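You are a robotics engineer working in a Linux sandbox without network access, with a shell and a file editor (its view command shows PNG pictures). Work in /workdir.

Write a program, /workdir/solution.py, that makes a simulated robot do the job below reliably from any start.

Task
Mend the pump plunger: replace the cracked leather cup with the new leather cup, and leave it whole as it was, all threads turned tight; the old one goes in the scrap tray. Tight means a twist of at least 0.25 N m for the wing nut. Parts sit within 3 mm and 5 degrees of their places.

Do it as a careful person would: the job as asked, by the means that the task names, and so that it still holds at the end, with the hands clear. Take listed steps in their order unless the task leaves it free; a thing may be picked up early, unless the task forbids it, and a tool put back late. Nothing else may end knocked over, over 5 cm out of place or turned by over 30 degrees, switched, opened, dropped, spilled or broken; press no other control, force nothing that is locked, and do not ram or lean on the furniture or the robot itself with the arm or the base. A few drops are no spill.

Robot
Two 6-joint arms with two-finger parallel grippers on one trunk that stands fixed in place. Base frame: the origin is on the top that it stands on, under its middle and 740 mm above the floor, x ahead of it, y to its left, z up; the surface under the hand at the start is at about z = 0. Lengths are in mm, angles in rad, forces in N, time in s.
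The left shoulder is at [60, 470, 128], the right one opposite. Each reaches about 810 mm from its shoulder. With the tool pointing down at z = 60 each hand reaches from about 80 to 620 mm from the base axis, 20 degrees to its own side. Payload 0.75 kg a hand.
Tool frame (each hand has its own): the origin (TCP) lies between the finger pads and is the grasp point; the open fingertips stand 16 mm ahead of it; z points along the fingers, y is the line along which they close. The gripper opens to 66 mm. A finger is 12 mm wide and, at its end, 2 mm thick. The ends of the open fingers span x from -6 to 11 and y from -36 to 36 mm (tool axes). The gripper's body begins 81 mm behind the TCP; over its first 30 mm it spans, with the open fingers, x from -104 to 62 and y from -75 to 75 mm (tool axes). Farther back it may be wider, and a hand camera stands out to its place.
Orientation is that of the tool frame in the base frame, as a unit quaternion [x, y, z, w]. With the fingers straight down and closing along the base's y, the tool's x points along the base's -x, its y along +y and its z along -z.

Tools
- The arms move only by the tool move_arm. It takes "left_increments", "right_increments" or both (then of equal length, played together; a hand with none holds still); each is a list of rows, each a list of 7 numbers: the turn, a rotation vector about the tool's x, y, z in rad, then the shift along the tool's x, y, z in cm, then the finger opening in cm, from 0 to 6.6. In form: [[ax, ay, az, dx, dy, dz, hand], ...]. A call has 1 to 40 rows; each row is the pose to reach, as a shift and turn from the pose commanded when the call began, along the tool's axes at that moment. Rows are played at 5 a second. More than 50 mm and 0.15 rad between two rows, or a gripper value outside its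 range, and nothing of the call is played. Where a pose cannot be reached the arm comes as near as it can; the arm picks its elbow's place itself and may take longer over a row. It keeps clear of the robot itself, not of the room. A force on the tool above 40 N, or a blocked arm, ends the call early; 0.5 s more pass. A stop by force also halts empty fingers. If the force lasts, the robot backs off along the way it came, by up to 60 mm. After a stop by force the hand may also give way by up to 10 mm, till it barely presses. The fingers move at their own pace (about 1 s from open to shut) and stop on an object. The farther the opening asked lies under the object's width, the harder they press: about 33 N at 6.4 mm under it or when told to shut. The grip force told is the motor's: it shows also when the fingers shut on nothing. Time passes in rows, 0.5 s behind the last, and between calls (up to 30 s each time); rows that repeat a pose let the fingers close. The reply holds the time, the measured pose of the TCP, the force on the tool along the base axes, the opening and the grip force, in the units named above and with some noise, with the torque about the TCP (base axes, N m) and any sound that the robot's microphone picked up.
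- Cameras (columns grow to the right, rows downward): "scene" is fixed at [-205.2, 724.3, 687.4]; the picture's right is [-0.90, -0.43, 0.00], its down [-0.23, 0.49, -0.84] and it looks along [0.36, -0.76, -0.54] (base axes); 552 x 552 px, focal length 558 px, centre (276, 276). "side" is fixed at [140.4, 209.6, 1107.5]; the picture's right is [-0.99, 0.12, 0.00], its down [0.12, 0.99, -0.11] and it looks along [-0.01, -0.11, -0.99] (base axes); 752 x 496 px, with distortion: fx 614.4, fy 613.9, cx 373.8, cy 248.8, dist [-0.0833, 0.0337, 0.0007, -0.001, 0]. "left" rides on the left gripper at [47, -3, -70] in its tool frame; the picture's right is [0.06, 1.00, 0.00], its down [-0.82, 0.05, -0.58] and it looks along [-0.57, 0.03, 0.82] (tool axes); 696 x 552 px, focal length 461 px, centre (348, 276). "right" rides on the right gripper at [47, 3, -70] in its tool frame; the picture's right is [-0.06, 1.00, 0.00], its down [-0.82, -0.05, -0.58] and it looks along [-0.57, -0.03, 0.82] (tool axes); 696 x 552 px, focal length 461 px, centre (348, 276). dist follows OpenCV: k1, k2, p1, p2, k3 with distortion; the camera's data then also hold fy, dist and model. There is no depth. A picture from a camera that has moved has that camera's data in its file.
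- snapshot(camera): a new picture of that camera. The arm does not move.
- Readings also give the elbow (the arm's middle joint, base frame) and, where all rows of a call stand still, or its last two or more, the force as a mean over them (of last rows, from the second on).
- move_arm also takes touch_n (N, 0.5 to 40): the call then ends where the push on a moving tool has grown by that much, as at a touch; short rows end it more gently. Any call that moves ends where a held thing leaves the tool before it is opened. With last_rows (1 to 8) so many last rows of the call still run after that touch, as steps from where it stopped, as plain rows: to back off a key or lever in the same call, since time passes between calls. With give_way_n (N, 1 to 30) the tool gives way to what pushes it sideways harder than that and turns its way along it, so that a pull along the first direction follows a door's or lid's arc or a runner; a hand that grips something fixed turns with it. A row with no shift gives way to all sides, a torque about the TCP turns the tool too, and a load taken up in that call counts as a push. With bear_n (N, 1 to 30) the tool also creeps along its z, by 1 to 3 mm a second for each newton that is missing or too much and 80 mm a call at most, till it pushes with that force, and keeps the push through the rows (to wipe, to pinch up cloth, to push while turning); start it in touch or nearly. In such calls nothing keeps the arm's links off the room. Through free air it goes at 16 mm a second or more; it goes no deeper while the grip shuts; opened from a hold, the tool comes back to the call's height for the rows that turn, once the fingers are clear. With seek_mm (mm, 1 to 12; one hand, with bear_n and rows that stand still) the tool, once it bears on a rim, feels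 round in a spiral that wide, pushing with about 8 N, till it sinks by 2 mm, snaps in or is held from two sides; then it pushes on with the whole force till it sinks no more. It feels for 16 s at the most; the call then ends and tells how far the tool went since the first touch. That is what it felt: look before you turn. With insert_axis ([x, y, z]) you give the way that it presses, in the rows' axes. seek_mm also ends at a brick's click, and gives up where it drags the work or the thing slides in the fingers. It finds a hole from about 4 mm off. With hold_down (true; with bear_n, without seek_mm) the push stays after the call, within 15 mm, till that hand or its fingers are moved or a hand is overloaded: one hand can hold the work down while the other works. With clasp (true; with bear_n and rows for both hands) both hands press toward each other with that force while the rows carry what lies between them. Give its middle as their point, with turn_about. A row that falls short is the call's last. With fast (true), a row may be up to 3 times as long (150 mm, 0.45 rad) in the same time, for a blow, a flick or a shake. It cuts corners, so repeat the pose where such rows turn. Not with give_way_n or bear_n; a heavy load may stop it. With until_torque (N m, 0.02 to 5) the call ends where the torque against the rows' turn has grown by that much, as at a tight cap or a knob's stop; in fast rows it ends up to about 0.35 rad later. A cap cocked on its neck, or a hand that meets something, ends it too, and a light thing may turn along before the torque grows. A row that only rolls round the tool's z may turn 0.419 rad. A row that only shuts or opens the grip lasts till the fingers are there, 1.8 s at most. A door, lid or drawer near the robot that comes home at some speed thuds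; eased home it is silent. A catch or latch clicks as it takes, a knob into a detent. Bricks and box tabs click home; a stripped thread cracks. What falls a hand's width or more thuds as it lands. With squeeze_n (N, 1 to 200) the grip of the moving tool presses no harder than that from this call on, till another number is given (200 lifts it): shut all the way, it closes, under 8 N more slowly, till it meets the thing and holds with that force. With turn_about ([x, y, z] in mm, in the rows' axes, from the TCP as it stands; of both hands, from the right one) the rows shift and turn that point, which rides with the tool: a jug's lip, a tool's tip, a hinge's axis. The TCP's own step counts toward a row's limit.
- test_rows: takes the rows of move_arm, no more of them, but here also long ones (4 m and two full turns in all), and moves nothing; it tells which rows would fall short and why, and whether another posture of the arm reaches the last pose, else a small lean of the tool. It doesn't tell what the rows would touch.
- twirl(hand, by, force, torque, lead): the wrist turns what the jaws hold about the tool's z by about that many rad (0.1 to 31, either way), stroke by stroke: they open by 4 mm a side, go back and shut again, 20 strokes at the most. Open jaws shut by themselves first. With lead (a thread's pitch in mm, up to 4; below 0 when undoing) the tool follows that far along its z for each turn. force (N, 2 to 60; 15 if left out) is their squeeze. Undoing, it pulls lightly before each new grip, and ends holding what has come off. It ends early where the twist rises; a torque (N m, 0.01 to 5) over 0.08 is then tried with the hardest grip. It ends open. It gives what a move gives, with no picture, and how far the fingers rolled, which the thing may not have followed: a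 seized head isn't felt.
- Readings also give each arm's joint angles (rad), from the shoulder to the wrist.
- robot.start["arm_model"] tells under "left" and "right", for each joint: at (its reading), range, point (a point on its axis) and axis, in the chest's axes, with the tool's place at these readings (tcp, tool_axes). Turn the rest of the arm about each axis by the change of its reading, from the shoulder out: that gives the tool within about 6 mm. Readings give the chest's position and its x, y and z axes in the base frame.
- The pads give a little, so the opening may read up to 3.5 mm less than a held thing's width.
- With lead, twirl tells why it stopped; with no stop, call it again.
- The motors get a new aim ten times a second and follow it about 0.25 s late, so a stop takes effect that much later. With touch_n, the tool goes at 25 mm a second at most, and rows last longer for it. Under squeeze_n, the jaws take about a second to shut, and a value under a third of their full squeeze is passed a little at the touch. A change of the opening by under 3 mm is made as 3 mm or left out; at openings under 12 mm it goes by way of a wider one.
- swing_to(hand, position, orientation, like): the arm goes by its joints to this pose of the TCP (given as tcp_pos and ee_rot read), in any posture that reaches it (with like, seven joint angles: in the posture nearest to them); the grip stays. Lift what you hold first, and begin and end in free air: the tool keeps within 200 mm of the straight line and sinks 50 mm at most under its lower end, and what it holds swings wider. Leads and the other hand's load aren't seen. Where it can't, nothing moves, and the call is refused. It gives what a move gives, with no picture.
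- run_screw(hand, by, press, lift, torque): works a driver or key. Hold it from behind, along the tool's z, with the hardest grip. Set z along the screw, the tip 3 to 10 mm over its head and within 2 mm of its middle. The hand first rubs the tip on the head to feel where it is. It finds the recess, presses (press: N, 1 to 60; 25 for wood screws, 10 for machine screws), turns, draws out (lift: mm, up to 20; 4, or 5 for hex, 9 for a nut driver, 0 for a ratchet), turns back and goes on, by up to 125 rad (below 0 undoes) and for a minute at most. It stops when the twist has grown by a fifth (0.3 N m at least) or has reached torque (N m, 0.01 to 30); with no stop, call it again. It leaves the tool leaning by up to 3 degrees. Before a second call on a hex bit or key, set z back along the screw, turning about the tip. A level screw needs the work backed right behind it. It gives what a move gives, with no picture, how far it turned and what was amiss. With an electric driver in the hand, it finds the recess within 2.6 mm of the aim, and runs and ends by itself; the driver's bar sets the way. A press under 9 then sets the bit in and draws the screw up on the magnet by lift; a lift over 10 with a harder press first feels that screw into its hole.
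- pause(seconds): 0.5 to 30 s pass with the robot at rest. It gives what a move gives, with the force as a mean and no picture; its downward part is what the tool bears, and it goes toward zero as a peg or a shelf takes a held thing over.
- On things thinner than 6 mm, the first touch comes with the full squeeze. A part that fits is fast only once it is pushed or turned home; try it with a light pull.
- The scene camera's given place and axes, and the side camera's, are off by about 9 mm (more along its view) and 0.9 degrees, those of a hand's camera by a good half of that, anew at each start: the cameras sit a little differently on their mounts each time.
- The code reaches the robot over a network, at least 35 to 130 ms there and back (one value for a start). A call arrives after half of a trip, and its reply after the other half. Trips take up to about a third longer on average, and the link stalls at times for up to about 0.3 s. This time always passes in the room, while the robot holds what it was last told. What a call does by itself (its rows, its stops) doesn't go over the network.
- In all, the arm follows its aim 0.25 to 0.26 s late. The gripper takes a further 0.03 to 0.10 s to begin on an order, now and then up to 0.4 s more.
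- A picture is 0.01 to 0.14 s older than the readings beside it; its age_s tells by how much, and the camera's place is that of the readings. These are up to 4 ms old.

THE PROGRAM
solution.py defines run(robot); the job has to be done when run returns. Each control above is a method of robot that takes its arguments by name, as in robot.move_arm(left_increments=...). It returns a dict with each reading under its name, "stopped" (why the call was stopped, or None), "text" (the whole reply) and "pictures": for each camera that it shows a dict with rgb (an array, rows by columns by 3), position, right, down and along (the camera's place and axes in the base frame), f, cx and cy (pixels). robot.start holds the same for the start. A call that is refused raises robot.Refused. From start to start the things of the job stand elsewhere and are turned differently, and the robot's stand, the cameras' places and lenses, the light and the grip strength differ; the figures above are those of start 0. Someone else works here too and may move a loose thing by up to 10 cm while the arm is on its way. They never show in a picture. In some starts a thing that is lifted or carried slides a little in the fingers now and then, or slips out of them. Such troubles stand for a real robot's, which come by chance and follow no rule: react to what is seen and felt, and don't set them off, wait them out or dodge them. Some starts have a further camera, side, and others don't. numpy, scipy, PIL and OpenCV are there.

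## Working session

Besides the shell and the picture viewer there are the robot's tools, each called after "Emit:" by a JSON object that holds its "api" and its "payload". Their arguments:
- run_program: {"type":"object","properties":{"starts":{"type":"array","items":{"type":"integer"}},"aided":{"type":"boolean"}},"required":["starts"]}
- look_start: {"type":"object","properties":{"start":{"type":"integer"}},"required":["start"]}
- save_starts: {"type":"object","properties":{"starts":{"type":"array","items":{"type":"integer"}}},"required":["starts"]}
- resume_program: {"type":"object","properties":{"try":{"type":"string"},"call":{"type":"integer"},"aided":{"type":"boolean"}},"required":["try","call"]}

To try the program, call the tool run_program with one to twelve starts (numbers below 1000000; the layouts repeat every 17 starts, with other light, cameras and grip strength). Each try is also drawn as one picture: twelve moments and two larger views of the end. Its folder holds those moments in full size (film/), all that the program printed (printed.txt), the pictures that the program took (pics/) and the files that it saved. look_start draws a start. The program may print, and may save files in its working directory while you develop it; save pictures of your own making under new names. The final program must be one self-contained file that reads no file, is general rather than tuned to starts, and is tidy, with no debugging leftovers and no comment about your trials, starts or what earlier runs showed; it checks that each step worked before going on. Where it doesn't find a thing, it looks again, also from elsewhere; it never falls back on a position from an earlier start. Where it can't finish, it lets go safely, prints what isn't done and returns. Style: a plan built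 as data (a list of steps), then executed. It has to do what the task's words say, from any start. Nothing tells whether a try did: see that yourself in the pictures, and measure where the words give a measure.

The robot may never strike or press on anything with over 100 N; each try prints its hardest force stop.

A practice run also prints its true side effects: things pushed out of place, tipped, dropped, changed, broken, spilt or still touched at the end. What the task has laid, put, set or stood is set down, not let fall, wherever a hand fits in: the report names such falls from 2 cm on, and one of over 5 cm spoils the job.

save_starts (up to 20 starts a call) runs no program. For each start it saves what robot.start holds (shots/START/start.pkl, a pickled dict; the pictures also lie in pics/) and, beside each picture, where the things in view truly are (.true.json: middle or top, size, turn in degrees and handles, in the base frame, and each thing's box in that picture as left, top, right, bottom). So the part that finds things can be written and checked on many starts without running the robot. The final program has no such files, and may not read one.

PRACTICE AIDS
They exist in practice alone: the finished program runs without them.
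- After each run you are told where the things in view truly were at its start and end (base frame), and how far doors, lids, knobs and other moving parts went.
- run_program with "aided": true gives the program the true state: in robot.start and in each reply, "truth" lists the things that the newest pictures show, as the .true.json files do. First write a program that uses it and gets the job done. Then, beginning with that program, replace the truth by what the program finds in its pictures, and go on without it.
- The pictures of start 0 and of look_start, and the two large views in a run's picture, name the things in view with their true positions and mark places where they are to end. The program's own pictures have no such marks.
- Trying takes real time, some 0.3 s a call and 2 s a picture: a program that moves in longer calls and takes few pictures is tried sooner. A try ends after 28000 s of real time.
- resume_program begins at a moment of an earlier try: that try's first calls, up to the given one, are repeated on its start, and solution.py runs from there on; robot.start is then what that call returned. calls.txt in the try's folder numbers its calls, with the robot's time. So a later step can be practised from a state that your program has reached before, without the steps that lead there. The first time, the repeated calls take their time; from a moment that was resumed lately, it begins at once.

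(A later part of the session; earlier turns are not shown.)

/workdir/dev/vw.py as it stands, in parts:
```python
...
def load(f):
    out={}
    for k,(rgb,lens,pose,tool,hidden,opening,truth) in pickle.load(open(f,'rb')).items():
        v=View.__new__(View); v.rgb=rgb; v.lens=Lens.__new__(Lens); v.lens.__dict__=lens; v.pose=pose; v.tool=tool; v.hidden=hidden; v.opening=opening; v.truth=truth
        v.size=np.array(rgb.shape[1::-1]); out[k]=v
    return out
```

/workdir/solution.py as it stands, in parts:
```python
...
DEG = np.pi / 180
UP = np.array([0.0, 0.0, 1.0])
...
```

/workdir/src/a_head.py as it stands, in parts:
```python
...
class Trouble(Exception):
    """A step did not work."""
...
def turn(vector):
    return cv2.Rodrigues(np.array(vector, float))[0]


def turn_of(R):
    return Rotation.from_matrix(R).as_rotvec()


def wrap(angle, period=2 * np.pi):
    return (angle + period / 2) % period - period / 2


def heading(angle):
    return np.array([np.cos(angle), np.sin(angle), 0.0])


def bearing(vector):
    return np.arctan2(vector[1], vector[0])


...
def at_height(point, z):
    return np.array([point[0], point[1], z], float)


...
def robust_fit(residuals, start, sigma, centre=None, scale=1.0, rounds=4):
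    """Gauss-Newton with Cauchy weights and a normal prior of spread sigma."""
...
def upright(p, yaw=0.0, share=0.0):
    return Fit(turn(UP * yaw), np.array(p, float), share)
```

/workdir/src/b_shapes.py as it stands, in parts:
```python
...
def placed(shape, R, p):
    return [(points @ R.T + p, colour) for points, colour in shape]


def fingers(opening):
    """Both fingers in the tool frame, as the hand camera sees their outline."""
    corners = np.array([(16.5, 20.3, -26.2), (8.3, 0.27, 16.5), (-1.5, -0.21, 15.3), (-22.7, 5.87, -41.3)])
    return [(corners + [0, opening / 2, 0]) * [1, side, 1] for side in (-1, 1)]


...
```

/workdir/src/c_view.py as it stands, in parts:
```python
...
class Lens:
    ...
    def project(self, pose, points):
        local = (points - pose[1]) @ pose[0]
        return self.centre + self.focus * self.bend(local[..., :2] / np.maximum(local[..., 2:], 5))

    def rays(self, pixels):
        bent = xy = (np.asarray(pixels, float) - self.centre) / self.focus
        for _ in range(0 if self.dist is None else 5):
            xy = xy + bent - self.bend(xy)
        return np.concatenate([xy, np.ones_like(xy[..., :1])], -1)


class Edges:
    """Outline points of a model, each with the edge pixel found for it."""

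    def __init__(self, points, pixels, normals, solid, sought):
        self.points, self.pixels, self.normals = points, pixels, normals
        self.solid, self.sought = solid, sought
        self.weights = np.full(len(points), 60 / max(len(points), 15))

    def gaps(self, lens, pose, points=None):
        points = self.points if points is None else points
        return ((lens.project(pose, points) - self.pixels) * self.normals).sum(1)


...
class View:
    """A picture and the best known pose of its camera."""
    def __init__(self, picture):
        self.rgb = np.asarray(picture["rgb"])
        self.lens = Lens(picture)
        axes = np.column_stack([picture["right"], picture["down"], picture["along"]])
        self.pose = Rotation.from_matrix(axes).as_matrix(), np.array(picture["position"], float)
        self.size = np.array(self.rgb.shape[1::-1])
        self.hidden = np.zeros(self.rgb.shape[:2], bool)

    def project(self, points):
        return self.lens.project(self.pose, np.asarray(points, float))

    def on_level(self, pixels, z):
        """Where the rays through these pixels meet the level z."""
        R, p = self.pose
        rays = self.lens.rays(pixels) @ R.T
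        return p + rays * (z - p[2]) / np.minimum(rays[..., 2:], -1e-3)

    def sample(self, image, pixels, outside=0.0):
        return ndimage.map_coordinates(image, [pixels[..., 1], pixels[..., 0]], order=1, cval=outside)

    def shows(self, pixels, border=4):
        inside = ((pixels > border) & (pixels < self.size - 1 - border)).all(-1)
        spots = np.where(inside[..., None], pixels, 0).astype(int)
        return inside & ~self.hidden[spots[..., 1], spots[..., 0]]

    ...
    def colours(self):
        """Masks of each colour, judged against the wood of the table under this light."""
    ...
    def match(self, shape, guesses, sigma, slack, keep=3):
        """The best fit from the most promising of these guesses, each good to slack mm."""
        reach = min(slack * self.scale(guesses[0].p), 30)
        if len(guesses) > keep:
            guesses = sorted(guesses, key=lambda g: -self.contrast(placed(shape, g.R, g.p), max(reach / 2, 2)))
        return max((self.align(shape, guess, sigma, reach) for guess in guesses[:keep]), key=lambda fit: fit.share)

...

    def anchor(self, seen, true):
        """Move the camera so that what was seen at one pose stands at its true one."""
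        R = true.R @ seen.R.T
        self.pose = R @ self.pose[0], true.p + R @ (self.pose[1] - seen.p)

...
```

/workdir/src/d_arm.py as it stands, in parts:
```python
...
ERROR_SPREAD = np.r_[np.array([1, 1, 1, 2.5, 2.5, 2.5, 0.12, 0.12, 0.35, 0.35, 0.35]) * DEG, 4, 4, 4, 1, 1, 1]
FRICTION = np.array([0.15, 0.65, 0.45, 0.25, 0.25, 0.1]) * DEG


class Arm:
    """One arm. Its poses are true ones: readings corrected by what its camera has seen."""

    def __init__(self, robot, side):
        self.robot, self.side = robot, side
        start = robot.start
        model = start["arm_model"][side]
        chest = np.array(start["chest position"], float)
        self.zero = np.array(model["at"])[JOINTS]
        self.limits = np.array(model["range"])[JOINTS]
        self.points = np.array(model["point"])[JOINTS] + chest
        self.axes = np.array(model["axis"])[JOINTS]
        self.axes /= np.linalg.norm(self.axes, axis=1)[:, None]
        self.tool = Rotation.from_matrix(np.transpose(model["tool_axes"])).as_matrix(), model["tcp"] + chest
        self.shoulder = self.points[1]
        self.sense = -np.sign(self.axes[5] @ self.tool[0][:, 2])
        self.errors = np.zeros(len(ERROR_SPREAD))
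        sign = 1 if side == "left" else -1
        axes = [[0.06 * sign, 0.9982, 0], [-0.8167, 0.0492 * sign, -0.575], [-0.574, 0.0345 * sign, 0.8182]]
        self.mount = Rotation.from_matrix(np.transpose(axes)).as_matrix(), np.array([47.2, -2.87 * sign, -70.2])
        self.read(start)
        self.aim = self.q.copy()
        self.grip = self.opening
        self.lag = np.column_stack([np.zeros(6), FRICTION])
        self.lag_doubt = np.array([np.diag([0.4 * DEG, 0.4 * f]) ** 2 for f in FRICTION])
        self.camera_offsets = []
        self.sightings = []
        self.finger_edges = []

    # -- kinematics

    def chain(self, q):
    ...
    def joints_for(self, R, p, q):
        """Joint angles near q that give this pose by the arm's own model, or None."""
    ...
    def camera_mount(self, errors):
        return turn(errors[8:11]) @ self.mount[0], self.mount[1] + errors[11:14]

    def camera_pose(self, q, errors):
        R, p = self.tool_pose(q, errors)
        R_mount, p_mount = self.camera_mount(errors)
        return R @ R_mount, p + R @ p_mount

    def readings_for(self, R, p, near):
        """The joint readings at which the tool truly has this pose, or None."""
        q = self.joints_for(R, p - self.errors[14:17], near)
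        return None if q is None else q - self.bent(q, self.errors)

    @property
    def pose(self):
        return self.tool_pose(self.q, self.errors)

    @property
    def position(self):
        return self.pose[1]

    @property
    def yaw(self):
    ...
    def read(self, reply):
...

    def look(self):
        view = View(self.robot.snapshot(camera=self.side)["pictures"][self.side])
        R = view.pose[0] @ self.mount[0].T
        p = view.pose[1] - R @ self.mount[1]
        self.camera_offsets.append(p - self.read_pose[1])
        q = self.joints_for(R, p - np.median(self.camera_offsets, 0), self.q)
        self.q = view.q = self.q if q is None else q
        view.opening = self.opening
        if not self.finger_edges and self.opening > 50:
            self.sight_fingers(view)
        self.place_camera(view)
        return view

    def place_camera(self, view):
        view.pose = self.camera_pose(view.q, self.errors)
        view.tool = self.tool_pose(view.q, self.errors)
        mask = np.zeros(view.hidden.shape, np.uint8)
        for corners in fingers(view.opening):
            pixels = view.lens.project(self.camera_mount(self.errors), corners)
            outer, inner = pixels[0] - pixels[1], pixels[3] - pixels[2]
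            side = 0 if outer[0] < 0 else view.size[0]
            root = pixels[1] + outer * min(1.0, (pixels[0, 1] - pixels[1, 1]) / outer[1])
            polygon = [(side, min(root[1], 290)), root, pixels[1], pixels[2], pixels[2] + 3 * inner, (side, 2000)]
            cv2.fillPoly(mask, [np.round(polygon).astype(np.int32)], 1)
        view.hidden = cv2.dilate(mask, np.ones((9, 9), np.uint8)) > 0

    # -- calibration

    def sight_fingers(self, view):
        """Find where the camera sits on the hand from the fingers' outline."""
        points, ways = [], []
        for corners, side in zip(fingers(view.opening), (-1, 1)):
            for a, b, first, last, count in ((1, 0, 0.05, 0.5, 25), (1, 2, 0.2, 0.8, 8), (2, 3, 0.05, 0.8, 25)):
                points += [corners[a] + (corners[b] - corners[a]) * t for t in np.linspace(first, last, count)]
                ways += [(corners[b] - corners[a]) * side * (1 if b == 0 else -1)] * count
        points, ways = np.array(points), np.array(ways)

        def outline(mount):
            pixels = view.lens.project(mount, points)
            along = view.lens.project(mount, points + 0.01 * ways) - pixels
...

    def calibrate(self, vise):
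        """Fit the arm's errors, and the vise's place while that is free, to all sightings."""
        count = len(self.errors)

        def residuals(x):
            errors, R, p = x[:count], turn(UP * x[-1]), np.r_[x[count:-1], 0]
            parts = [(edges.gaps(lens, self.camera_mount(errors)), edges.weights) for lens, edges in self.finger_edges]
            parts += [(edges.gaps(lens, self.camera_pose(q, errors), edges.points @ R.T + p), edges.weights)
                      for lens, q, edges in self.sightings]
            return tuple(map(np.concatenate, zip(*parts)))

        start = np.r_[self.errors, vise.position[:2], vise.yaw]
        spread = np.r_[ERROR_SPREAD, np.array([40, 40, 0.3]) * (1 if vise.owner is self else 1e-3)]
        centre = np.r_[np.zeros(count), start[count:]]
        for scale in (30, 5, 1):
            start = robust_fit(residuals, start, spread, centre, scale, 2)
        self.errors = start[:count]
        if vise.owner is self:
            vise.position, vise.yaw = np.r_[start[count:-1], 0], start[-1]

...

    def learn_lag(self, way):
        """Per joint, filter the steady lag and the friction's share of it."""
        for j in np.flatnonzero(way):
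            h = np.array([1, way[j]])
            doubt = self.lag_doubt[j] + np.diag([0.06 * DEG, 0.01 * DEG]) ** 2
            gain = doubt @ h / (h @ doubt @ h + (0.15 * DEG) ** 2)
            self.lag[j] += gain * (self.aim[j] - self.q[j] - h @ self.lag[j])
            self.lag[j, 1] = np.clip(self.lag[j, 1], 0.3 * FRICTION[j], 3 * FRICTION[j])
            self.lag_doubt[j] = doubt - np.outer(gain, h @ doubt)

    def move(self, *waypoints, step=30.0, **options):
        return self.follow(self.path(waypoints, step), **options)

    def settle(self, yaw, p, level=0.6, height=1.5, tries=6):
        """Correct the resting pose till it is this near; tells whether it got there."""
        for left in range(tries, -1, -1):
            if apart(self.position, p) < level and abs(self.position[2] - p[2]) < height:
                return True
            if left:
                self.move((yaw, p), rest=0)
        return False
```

View /workdir/v/m.png

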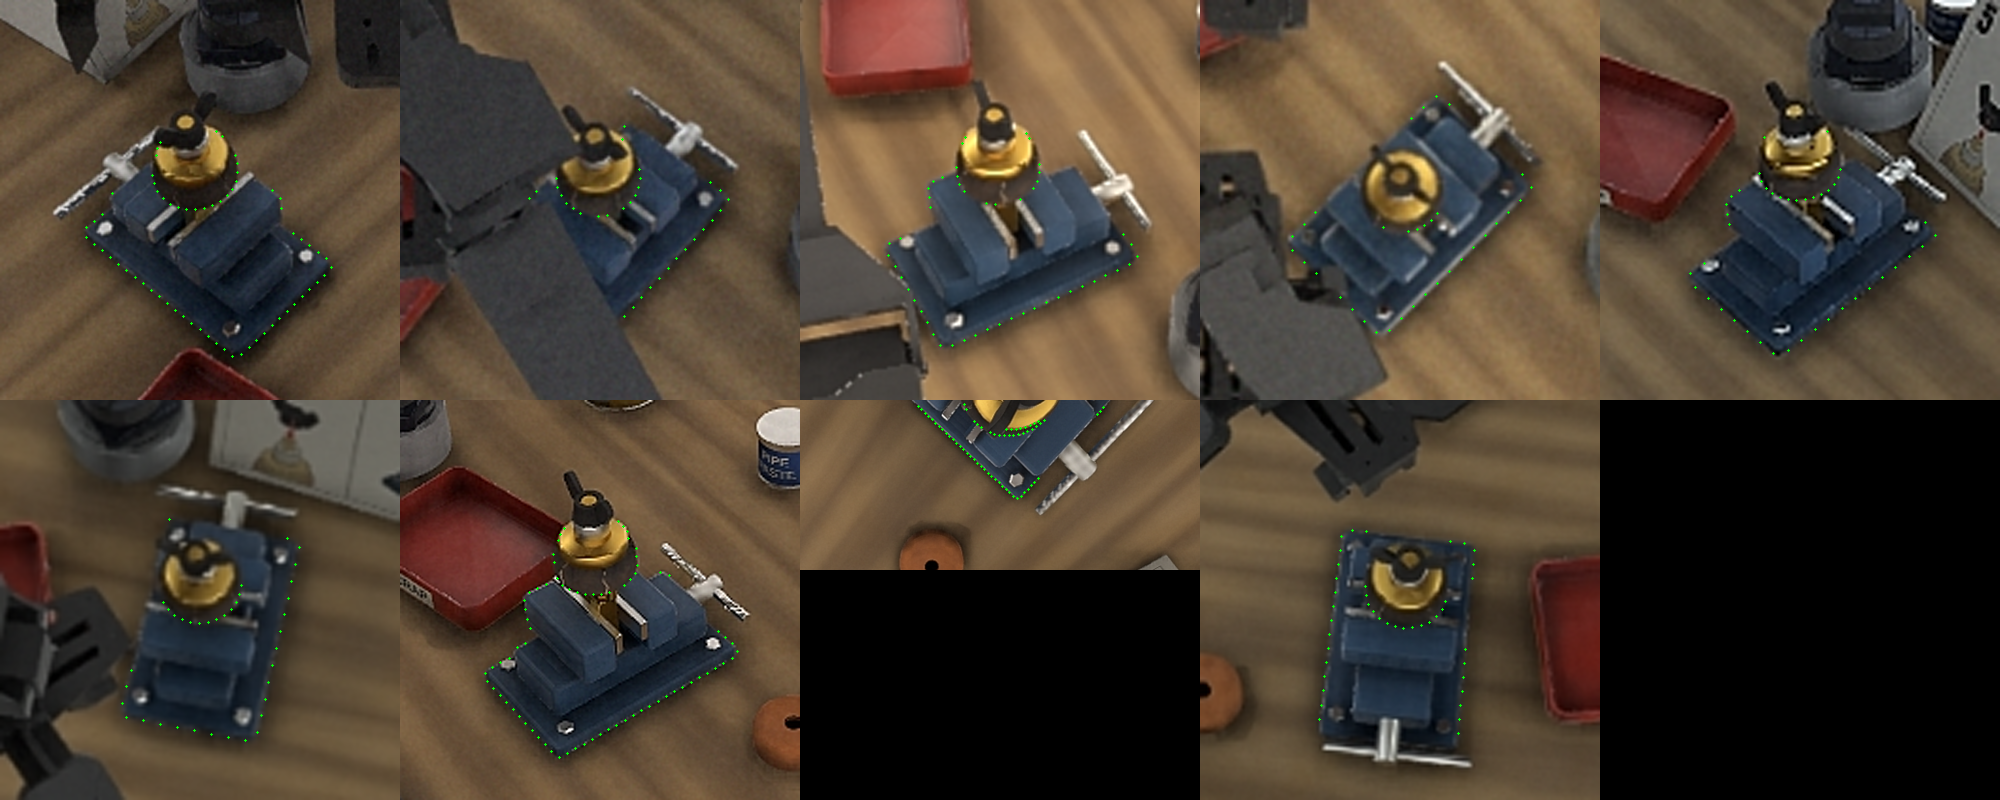

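```bash
cd /workdir && grep -h '^#' runs/*/out.txt | sed 's/^#[0-9]* //; s/t=[0-9.]* //' | cut -c1-260 | sed 's/[0-9.-]\+/N/g' | sort | uniq -c | sort -rn | head -20; python3 - <<'E'
import pickle
for r in ('010_start0','014_start0'):
    rec=pickle.load(open('/workdir/runs/%s/rec.pkl'%r,'rb'))
    for i,(n,kw,rep) in enumerate(rec):
        if rep.get('stopped'): print(r,i,rep['stopped'],rep['left_opening'],[k for k in rep if not k.startswith(('left','right'))])
E
cat runs/014_start0/printed.txt; tail -30 runs/014_start0/out.txt | cut -c1-170
```

```text
    161 move_arm stops so far: N, the hardest at N N
     16 move_arm stops so far: N, the hardest at N N|stopped in row N (left hand): the force on the tool passed its limit at N N (the readings are from after the stop); the commanded pose is now the measured one
      5 move_arm stopped in row N (left hand): the held thing left the tool; the commanded pose is now the measured one
      2 move_arm the left tool went since the first touch: [N, N, N]|stops so far: N, the hardest at N N
      2 move_arm stopped in row N (left hand): the torque grew by the amount asked; the commanded pose is now the measured one
      2 move_arm left hand out of reach, approached as far as the arm can: row N (row N: the arm can't take that pose from this posture; short by N mm and N rad)|stops so far: N, the hardest at N N
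      1 move_arm heard: thud
      1 REFUSED move_arm row N steps farther than a row can; nothing moved
014_start0 372 stopped in row 8 (left hand): the torque grew by the amount asked; the commanded pose is now the measured one 21.4 ['stopped', 'text', 'clock', 'chest position', 'chest axes', 'stopped in row 8 (left hand)', 'truth', 'pictures']
redo #420 p [ -0.37   0.27 168.04] tilt [0.01 0.76] yaw 16.2 q6 -1.53 F [-0.2  0.5  5.7] M [ 0.28 -0.07  0.04] open 21.4 33.6
   truth #421 nut [  0.   0. 163.] -6.0 0 [150.0, 176.0]
   truth #424 nut [  0.   0. 163.] -6.0 0 [150.0, 176.0]
shut on tips #429 p [ -0.64  -0.1  175.38] tilt [-0.07  0.03] yaw 84.0 q6 -0.34 F [ 3.  -9.8  1.3] M [ 0.21 -0.06  0.04] open 53.6 32.7
tips #431 p [ -0.63  -0.14 175.35] tilt [-0.06 -0.01] yaw 84.0 q6 -0.34 F [ 1.4 -7.3 -0.5] M [0.15 0.2  0.22] open 53.6 32.8
tips #432 p [ -0.65  -0.1  175.25] tilt [-0.1  -0.05] yaw 84.0 q6 -0.35 F [  2.1 -11.   -0.1] M [0.15 0.07 0.55] open 53.6 32.7
tips #433 p [ -0.64  -0.   175.24] tilt [-0.06 -0.01] yaw 83.1 q6 -0.36 F [ 1.4 -9.7  2. ] M [0.11 0.06 0.65] open 53.6 32.7
tips #434 p [ -0.57   0.22 175.3 ] tilt [-0.09 -0.07] yaw 81.3 q6 -0.39 F [  1.2 -10.2   1.8] M [0.1  0.04 0.69] open 53.6 32.6
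tips #435 p [ -0.59   0.41 175.27] tilt [-0.12 -0.03] yaw 80.1 q6 -0.41 F [ 1.7 -9.2  2.8] M [0.06 0.07 0.71] open 53.6 33.2
tips #436 p [ -0.49   0.25 175.06] tilt [-0.07 -0.03] yaw 78.5 q6 -0.44 F [ 2.  -9.6  2.3] M [0.13 0.08 0.78] open 53.6 33.3
tips #437 p [ -0.3    0.98 175.32] tilt [-0.09 -0.02] yaw 76.0 q6 -0.49 F [ 0.7 -7.   1.5] M [-0.1   0.06  0.61] open 53.8 32.7
tips #438 p [ -0.15   1.13 175.43] tilt [-0.11 -0.03] yaw 73.9 q6 -0.52 F [ 0.2 -4.8  0.1] M [-0.08  0.06  0.52] open 53.5 32.3
tips #439 p [  0.13   1.34 175.46] tilt [0.   0.03] yaw 71.5 q6 -0.57 F [ 0.9 -3.8  0.2] M [-0.22 -0.1   0.38] open 53.0 31.1
tips #440 p [  0.12   1.55 175.03] tilt [-0.08  0.08] yaw 69.5 q6 -0.60 F [ 0.6 -3.3  0.4] M [-0.13  0.    0.37] open 52.9 30.5
   truth #441 nut [  0.   0. 163.] -9.0 0 [150.0, 176.0]
undo #442 p [  0.14   1.73 174.98] tilt [-0.04  0.1 ] yaw 69.3 q6 -0.60 F [ 1.5 -5.  -0.5] M [ 0.06 -0.18  0.15] open 52.9 30.6
undo #443 p [  0.14   1.73 174.98] tilt [-0.04  0.1 ] yaw 69.3 q6 -0.60 F [ 0.8 -4.  -0.3] M [-0.05 -0.16 -0.14] open 52.9 30.3
undo #444 p [  0.16   1.66 175.01] tilt [-0.05  0.11] yaw 69.3 q6 -0.60 F [ 1.   0.5 -2. ] M [-0.2  -0.12 -0.37] open 52.9 30.8
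undo #445 p [  0.14   1.66 175.01] tilt [-0.04  0.12] yaw 69.5 q6 -0.60 F [ 2.4 -3.8  0.1] M [ 0.13  0.13 -0.69] open 52.9 30.4
undo #446 p [ -0.1    1.35 174.97] tilt [0.06 0.05] yaw 71.0 q6 -0.57 F [ 3.9 -6.8  0.4] M [ 0.13  0.05 -0.63] open 53.0 30.9
undo #447 p [  0.16   2.05 174.94] tilt [0.11 0.25] yaw 73.0 q6 -0.54 F [1.1 1.2 0.2] M [-0.18 -0.11 -0.66] open 53.0 31.1
undo #448 p [  0.13   2.31 175.02] tilt [0.24 0.32] yaw 74.3 q6 -0.51 F [1.9 0.2 0.6] M [-0.11 -0.03 -0.7 ] open 53.0 31.2
undo #449 p [  0.2    2.84 174.89] tilt [0.15 0.47] yaw 75.8 q6 -0.49 F [ 1.1 -0.7  0.3] M [-0.07 -0.23 -0.74] open 53.2 31.5
undo #450 p [  0.2    3.55 175.04] tilt [0.09 0.6 ] yaw 78.3 q6 -0.44 F [ 1.9 -0.7  0.4] M [-0.08 -0.16 -0.61] open 53.2 30.8
undo #451 p [  0.04   3.76 175.02] tilt [0.05 0.65] yaw 81.3 q6 -0.39 F [ 1.5 -3.6 -0.7] M [ 0.15 -0.14 -0.39] open 53.2 31.1
undo #452 p [  0.03   4.2  174.98] tilt [0.06 0.79] yaw 82.4 q6 -0.37 F [ 0.7 -1.2  1.6] M [ 0.17  0.17 -0.53] open 53.0 30.8
undo #453 p [ -0.08   4.21 175.  ] tilt [-0.01  0.73] yaw 85.8 q6 -0.31 F [ 1.4 -1.7  0.2] M [ 0.18  0.1  -0.22] open 53.0 31.5
undo #454 p [ -0.07   4.17 175.03] tilt [0.02 0.71] yaw 86.9 q6 -0.30 F [ 1.4 -1.3  0.1] M [ 0.2   0.21 -0.33] open 53.0 31.0
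undo #455 p [ -0.33   4.17 175.01] tilt [0.03 0.73] yaw 89.3 q6 -0.25 F [0.9 0.4 0.2] M [ 0.13  0.19 -0.25] open 53.0 31.4
   truth #456 nut [  0.   0. 163.] 2.0 0 [150.0, 176.0]
```

```bash
cd /workdir && python3 - <<'E'
s=open('/workdir/src/c_view.py').read()
s=s.replace('''    def anchor(self, seen, true):''','''    def handle_share(self, fit):
        """How much steel shows where the vise at this pose has its handle."""
        bar = np.mgrid[88:112:2, -60:61:2, 29:30].reshape(3, -1).T
        return self.sample(self.colours["steel"], self.project(bar @ fit.R.T + fit.p)).mean()

    def anchor(self, seen, true):''')
open('/workdir/src/c_view.py','w').write(s)

s=open('/workdir/src/d_arm.py').read()
s=s.replace('''FRICTION = np.array([0.15, 0.65, 0.45, 0.25, 0.25, 0.1]) * DEG
''','''FRICTION = np.array([0.15, 0.65, 0.45, 0.25, 0.25, 0.1]) * DEG
# Balls (x, y, z, radius) in the tool frame that cover the open hand.
HAND = np.array([(2, side * y, z, radius) for side in (-1, 1)
                 for y, z, radius in ((35, 9, 8), (42, -10, 12), (47, -42, 17), (42, -112, 42))]
                + [(-70, 0, -112, 42), (47, 0, -88, 24), (0, 0, -180, 45)], float)
FULL_STRETCH = 0.985
MOST_ROLL = 2.85
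OPEN = 66.0
''')
s=s.replace('''        self.shoulder = self.points[1]
''','''        self.shoulder = self.points[1]
        self.upper, self.fore, self.hand = np.linalg.norm(np.diff([*self.points[[1, 2, 4]], self.tool[1]], axis=0), axis=1)
        self.inward = -np.sign(self.shoulder[1])
''')
s=s.replace('''        self.finger_edges = []

''','''        self.finger_edges = []
        self.held = self.hold = self.width = self.lost = None

''')
s=s.replace('''    @property
    def pose(self):''','''    def stretch(self, p):
        """The share of its length that the arm needs to stand upright at p."""
        return np.linalg.norm(p + UP * self.hand - self.shoulder) / (self.upper + self.fore)

    def roll(self, yaw, p):
        """The wrist's roll; it is zero with the camera toward the shoulder."""
        return wrap(yaw - bearing(self.shoulder - p))

    def yaw_for(self, roll, p):
        return bearing(self.shoulder - p) + roll

    def orientation(self, yaw, p):
        """Tool axes with the fingers down, leaning outward only as far as the reach demands."""
        out = p - self.shoulder
        span, longest = np.linalg.norm(out), FULL_STRETCH * (self.upper + self.fore)
        lean = np.arcsin(out[2] / span) + np.arcsin(np.clip(
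            (span ** 2 + self.hand ** 2 - longest ** 2) / (2 * self.hand * span), -1, 1))
        down = np.column_stack([heading(yaw), heading(yaw - np.pi / 2), -UP])
        return turn(heading(bearing(out) - np.pi / 2) * max(lean, 0)) @ down

    def body(self, yaw, p):
        """Balls that cover the hand, the forearm and the upper arm's outer half."""
        R = self.orientation(yaw, p)
        wrist = p - self.hand * R[:, 2]
        span = np.linalg.norm(wrist - self.shoulder)
        way = (wrist - self.shoulder) / span
        along = (self.upper ** 2 - self.fore ** 2 + span ** 2) / (2 * span)
        across = (UP - way * way[2]) / np.hypot(*way[:2])
        elbow = self.shoulder + way * along + across * np.sqrt(max(self.upper ** 2 - along ** 2, 0))
        links = np.vstack([np.linspace(wrist, elbow, 6), np.linspace(elbow, self.shoulder, 6)[1:3]])
        return np.vstack([np.c_[HAND[:, :3] @ R.T + p, HAND[:, 3]], np.c_[links, np.full(len(links), 42)]])

    @property
    def pose(self):''')
a=s.index('    def look(self):'); b=s.index('    # -- calibration')
s=s[:a]+'''    def look(self):
        """A picture from the hand; it also shows anew how the held part sits in the fingers."""
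        view = View(self.robot.snapshot(camera=self.side)["pictures"][self.side])
        R = view.pose[0] @ self.mount[0].T
        p = view.pose[1] - R @ self.mount[1]
        self.camera_offsets.append(p - self.read_pose[1])
        q = self.joints_for(R, p - np.median(self.camera_offsets, 0), self.q)
        self.q = view.q = self.q if q is None else q
        if not self.finger_edges and self.opening > 50:
            self.sight_fingers(view)
        view.pose = self.camera_mount(self.errors)
        for corners in fingers(self.opening):
            root, tip, heel, back = view.project(corners)
            side = 0 if root[0] < tip[0] else view.size[0]
            view.hide([(side, min(root[1], 290)), root, tip, heel, heel + 3 * (back - heel), (side, 2000)])
        if self.held:
            self.sight_hold(view)
        view.pose = self.camera_pose(view.q, self.errors)
        return view

    def sight_hold(self, view):
        shape = KINDS[self.held].shape
        guesses = [self.hold._replace(p=self.hold.p + [x, 0, z]) for x, z in ((0, 0), (-4, 0), (4, 0), (0, 5))]
        fit = view.match(shape, guesses, [3, 0.3, 3, 0.01, 0.15, 0.1 * (self.held == NUT)], 3, len(guesses))
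        self.hold = fit if fit.share > 0.45 else self.hold._replace(share=0.0)
        for points, _ in placed(shape, self.hold.R, self.hold.p):
            view.hide(cv2.convexHull(view.project(points).astype(np.float32)))

'''+s[b:]
s=s.replace("zip(fingers(view.opening), (-1, 1))","zip(fingers(self.opening), (-1, 1))")
a=s.index('    def calibrate(self, vise):'); b=s.index('    def learn_lag')
s=s[:a]+'''    def calibrate(self, vise, settled):
        """Fit the arm's errors to all sightings of the vise; returns the vise's pose, refined unless settled."""
        count = len(self.errors)

        def residuals(x):
            errors, R, p = x[:count], turn(UP * x[-1]), np.r_[x[count:-1], 0]
            parts = [(edges.gaps(lens, self.camera_mount(errors)), edges.weights) for lens, edges in self.finger_edges]
            parts += [(edges.gaps(lens, self.camera_pose(q, errors), edges.points @ R.T + p), edges.weights)
                      for lens, q, edges in self.sightings]
            return tuple(map(np.concatenate, zip(*parts)))

        x = np.r_[self.errors, vise.p[:2], vise.yaw]
        spread = np.r_[ERROR_SPREAD, np.array([40, 40, 0.3]) * (1e-4 if settled else 1)]
        centre = np.r_[np.zeros(count), x[count:]]
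        for scale in (30, 5, 1):
            x = robust_fit(residuals, x, spread, centre, scale, 2)
        self.errors = x[:count]
        return vise if settled else upright(np.r_[x[count:-1], 0], x[-1])

    # -- motion

    def send(self, rows, **options):
        rows = [[float(value) for value in (*row, self.grip / 10)] for row in rows]
        reply = self.robot.move_arm(**{self.side + "_increments": rows}, **options)
        self.read(reply)
        if reply["stopped"] or "bear_n" in options:
            self.aim = self.q.copy()
            self.lag_doubt[:, 0, 0] += (0.6 * DEG) ** 2
        if self.held and (self.opening < self.width - 6 or "left the tool" in (reply["stopped"] or "")):
            self.lost, self.held = self.held, None
            raise Trouble("the %s left the fingers" % self.lost)
        return reply["stopped"]

    def play(self, aims, **options):
        """One call through these commanded joint angles; returns why it was stopped, if it was."""
        R0, p0 = self.chain(self.aim)[:2]
        poses = [self.chain(q)[:2] for q in aims]
        self.aim = np.array(aims[-1])
        return self.send([(*turn_of(R0.T @ R), *(R0.T @ (p - p0) / 10)) for R, p in poses], **options)

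    def spin(self, angle, step=0.4, **options):
        """Turn the wrist alone, anticlockwise as seen from above."""
        self.aim = self.aim + np.eye(6)[5] * self.sense * angle
        turns = np.linspace(0, -angle, int(np.ceil(abs(angle) / step)) + 1)[1:]
        return self.send([(0, 0, part, 0, 0, 0) for part in turns], **options)

    def shut(self, force):
        self.grip = 0.0
        self.play([self.aim], squeeze_n=force)

    def open(self):
        self.grip, self.held = OPEN, None
        self.play([self.aim])

    def poses(self, waypoints, step):
        """(yaw, position) along straight lines through these pairs, the wrist rolling evenly."""
        poses = [(self.yaw, self.position)]
        for to_yaw, to_p in waypoints:
            yaw, p = poses[-1]
            roll, to_roll = self.roll(yaw, p), self.roll(to_yaw, to_p)
            count = int(np.ceil(max(1, np.linalg.norm(to_p - p) / step, abs(to_roll - roll) / 0.13)))
            poses += [(self.yaw_for(roll + (to_roll - roll) * t, p + (to_p - p) * t), p + (to_p - p) * t)
                      for t in np.arange(1, count + 1) / count]
        return poses[1:]

    def move(self, *waypoints, step=30.0, rest=1, free=True):
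        """Go through these (yaw, position) pairs, each joint led by the lag that its friction gives it."""
        poses = self.poses(waypoints, step)
        aims, start, before, q, way = [self.aim], self.q, self.q, self.q, np.zeros(6)
        for yaw, p in poses:
            q = self.readings_for(self.orientation(yaw, p), p, q)
            if q is None:
                raise Trouble("the %s arm cannot reach %s" % (self.side, np.round(p)))
            moving = abs(q - before) > 0.06 * DEG
            way = np.where(moving, np.sign(q - before), way)
            before = np.where(moving, q, before)
            lead, wanted = self.aim - self.q, self.lag[:, 0] + way * self.lag[:, 1]
            stuck = free & (len(poses) == 1) & (way * (lead - wanted) > 0)
            aims += self.rows_between(aims[-1], q + np.where(stuck, lead, wanted))
        aims += [aims[-1]] * rest
        for first in range(1, len(aims), 40):
            stopped = self.play(aims[first:first + 40])
            if stopped:
                raise Trouble("the %s arm met something (%s)" % (self.side, stopped))
        if free:
            self.learn_lag(np.where(abs(self.q - start) > 0.15 * DEG, way, 0))

    def rows_between(self, first, last):
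        (R0, p0), (R1, p1) = self.chain(first)[:2], self.chain(last)[:2]
        count = max(1, np.linalg.norm(turn_of(R0.T @ R1)) / 0.143, np.linalg.norm(p1 - p0) / 45)
        return list(np.linspace(first, last, int(np.ceil(count)) + 1)[1:])

'''+s[b:]
a=s.index('    def move(self, *waypoints, step=30.0, **options):'); b=s.index('    def settle')
s=s[:a]+s[b:]
open('/workdir/src/d_arm.py','w').write(s)

s=open('/workdir/src/c_view.py').read()
s=s.replace('''    def shows(self, pixels, border=4):''','''    def hide(self, polygon):
        """Leave this part of the picture, and a little more, out of all fits."""
        corners = [np.round(polygon).astype(np.int32)]
        cv2.fillPoly(self.hidden, corners, 1)
        cv2.polylines(self.hidden, corners, True, 1, 9)

    def shows(self, pixels, border=4):''')
s=s.replace("self.hidden = np.zeros(self.rgb.shape[:2], bool)","self.hidden = np.zeros(self.rgb.shape[:2], np.uint8)")
s=s.replace("return inside & ~self.hidden[spots[..., 1], spots[..., 0]]","return inside & (self.hidden[spots[..., 1], spots[..., 0]] == 0)")
a=s.index('    def on_level(');b=s.index('    def sample(')
s=s[:a]+s[b:]
a=s.index('    def rays(');b=s.index('class Edges')
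s=s[:a].rstrip()+'\n\n\n'+s[b:]
open('/workdir/src/c_view.py','w').write(s)
E
cat > src/e_space.py <<'E'

# ---------------------------------------------------------------- the room for the arms

class Prism(namedtuple("Prism", "p yaw half radius top")):
    """An upright obstacle over a rectangle with round corners."""

    def gaps(self, points):
        local = abs((points[..., :2] - self.p[:2]) @ turn(UP * self.yaw)[:2, :2]) - self.half
        side = np.linalg.norm(np.maximum(local, 0), axis=-1) - self.radius
        above = points[..., 2] - self.top
        return np.where((side > 0) & (above > 0), np.hypot(side, above), np.maximum(side, above))


def post(p, radius, top):
    return Prism(p, 0.0, (0, 0), radius, top)


class Space:
    """Known things as prisms, and all else on the table as cells that no picture has shown empty."""

    CELL = 10.0
    CORNER = np.array([-500.0, -800.0, 0.0])
    SIZE = (131, 161, 29)

    def __init__(self, arms):
        self.floor = self.CORNER + self.CELL * np.dstack([*np.indices(self.SIZE[:2]), np.zeros(self.SIZE[:2])])
        self.empty = np.zeros(self.SIZE, bool)
        self.known = np.zeros(self.SIZE[:2], bool)
        self.things = {}
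        self.distance = None
        self.put("mast", post(np.zeros(3), 55, 80), post(np.zeros(3), 28, 1000))
        for arm in arms:
            self.put(arm.side + " base", post(arm.shoulder, 110, 20), post(arm.shoulder, 70, 170))
            self.put(arm, Prism(arm.shoulder + [90, 0, 0], 0.0, (170, 0), 100, 700))

    def put(self, name, *prisms):
        self.things[name] = prisms
        for prism in prisms:
            self.known |= prism.gaps(self.floor) < 25
        self.distance = None

    def carve(self, view):
        """Cells through which the picture shows the table are empty."""
        index = np.nonzero(~self.empty)
        points = self.CORNER + self.CELL * np.transpose(index)
        pixels = view.project(points)
        wood = cv2.erode(view.colours["wood"] * (view.hidden == 0), np.ones((5, 5), np.uint8))
        self.empty[index] = ((points - view.pose[1]) @ view.pose[0][:, 2] > 30) & (view.sample(wood, pixels) > 0.5)
        self.distance = None

    def bare(self):
        """The table's top, where a picture has shown it free."""
        labels = ndimage.label(ndimage.binary_opening(self.empty[..., 0], np.ones((3, 3))))[0]
        return (labels > 0) & np.isin(labels, labels[self.known])

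    def unknown(self):
        """Cells over the table that may belong to something else."""
        table = np.zeros(self.SIZE[:2], np.uint8)
        cv2.fillConvexPoly(table, cv2.convexHull(np.argwhere((self.bare() | self.known).T).astype(np.int32)), 1)
        covered = ndimage.binary_opening((table > 0) & ~self.empty[..., 0] & ~self.known, np.ones((3, 3)))
        return covered[..., None] & ~self.empty

    def gaps(self, balls, ignore=()):
        """How far each ball (x, y, z, radius) is from the nearest obstacle."""
        if self.distance is None:
            solid = self.unknown() & self.empty.any()
            self.distance = ndimage.distance_transform_edt(~solid) if solid.any() else np.full(self.SIZE, 99.0)
        index = np.moveaxis((balls[..., :3] - self.CORNER) / self.CELL, -1, 0)
        level = ndimage.map_coordinates(self.distance, index, order=1, mode="nearest")
        gaps = self.CELL * np.hypot(level, np.maximum(index[2] - self.SIZE[2] + 1, 0))
        for name, prisms in self.things.items():
            if name not in ignore:
                gaps = np.min([gaps] + [prism.gaps(balls) for prism in prisms], 0)
        return gaps - balls[..., 3]

    def clearances(self, arm, poses, ignore=()):
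        return self.gaps(np.array([arm.body(*pose) for pose in poses]), (arm, *ignore)).min(1)

    def best_yaw(self, arm, p, yaws=None, ignore=()):
        """(yaw, clearance) of the hand at p: clear of things first, with the least roll second."""
        yaws = arm.yaw_for(np.arange(-165, 166, 15) * DEG, p) if yaws is None else np.array(yaws)
        gaps = self.clearances(arm, [(yaw, p) for yaw in yaws], ignore)
        rolls = abs(arm.roll(yaws, p))
        slants = np.array([abs(arm.orientation(yaw, p)[2, 1]) for yaw in yaws])
        best = np.argmax(np.minimum(gaps, 30) - 3 * rolls - 200 * slants - 1000 * (rolls > MOST_ROLL))
        return yaws[best], gaps[best]

    def route(self, arm, yaw, goal):
        """Waypoints up, across and down to the goal: the shortest way that keeps clear."""
        start = arm.position
        roll = (arm.roll(arm.yaw, start) + arm.roll(yaw, goal)) / 2
        across = heading(bearing(goal - start) + np.pi / 2)
        routes = []
        for level in sorted({max(start[2], goal[2], z) for z in (0, 130, 220, 325)}):
            for aside in (0, 80, -80, 170, -170):
                middle = at_height((start + goal) / 2 + aside * across, level)
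                waypoints = [(arm.yaw, at_height(start, level)), (arm.yaw_for(roll, middle), middle),
                             (yaw, at_height(goal, level)), (yaw, goal)]
                poses = [(arm.yaw, start)] + arm.poses(waypoints, 25)
                gaps = self.clearances(arm, poses)
                gone = np.r_[0, np.cumsum(np.linalg.norm(np.diff([p for _, p in poses], axis=0), axis=1))]
                wanted = np.minimum(30, np.minimum(gaps[0] + gone / 3, gaps[-1] + (gone[-1] - gone) / 3))
                strain = max(arm.stretch(p) for _, p in poses) - max(arm.stretch(start), arm.stretch(goal), 1)
                routes.append((gone[-1] + 40 * max(wanted - gaps) + 3000 * max(strain, 0), waypoints))
        return min(routes, key=lambda route: route[0])[1]

    def parking(self, arms, near):
        """A bare place near a point, with room for the hand of each of these arms."""
        room = ndimage.distance_transform_edt(self.bare() | self.known & ~self.unknown()[..., 0]) * self.CELL
        for name, prisms in self.things.items():
            if name not in arms:
                room = np.min([room] + [prism.gaps(self.floor) for prism in prisms], 0)
        cost = np.linalg.norm(self.floor - at_height(near, 0), axis=2) - 3 * np.minimum(room, 80)
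        for arm in arms:
            reach = np.linalg.norm(self.floor - at_height(arm.shoulder, 0), axis=2)
            cost += 4 * np.maximum(reach - 480, 0) + 4 * np.maximum(230 - reach, 0) + 1e4 * (reach > 580)
        cost += 1e4 * ((room < 45) | ~ndimage.binary_erosion(self.bare(), iterations=3))
        while cost.min() < 5e3:
            place = self.floor[np.unravel_index(cost.argmin(), cost.shape)]
            if all(self.best_yaw(arm, place + UP * 19, ignore=arms)[1] > 15 for arm in arms):
                return place
            cost += 1e4 * (np.linalg.norm(self.floor - place, axis=2) < 25)
        raise Trouble("no free place on the table")

E
```

```text
(no output)
```

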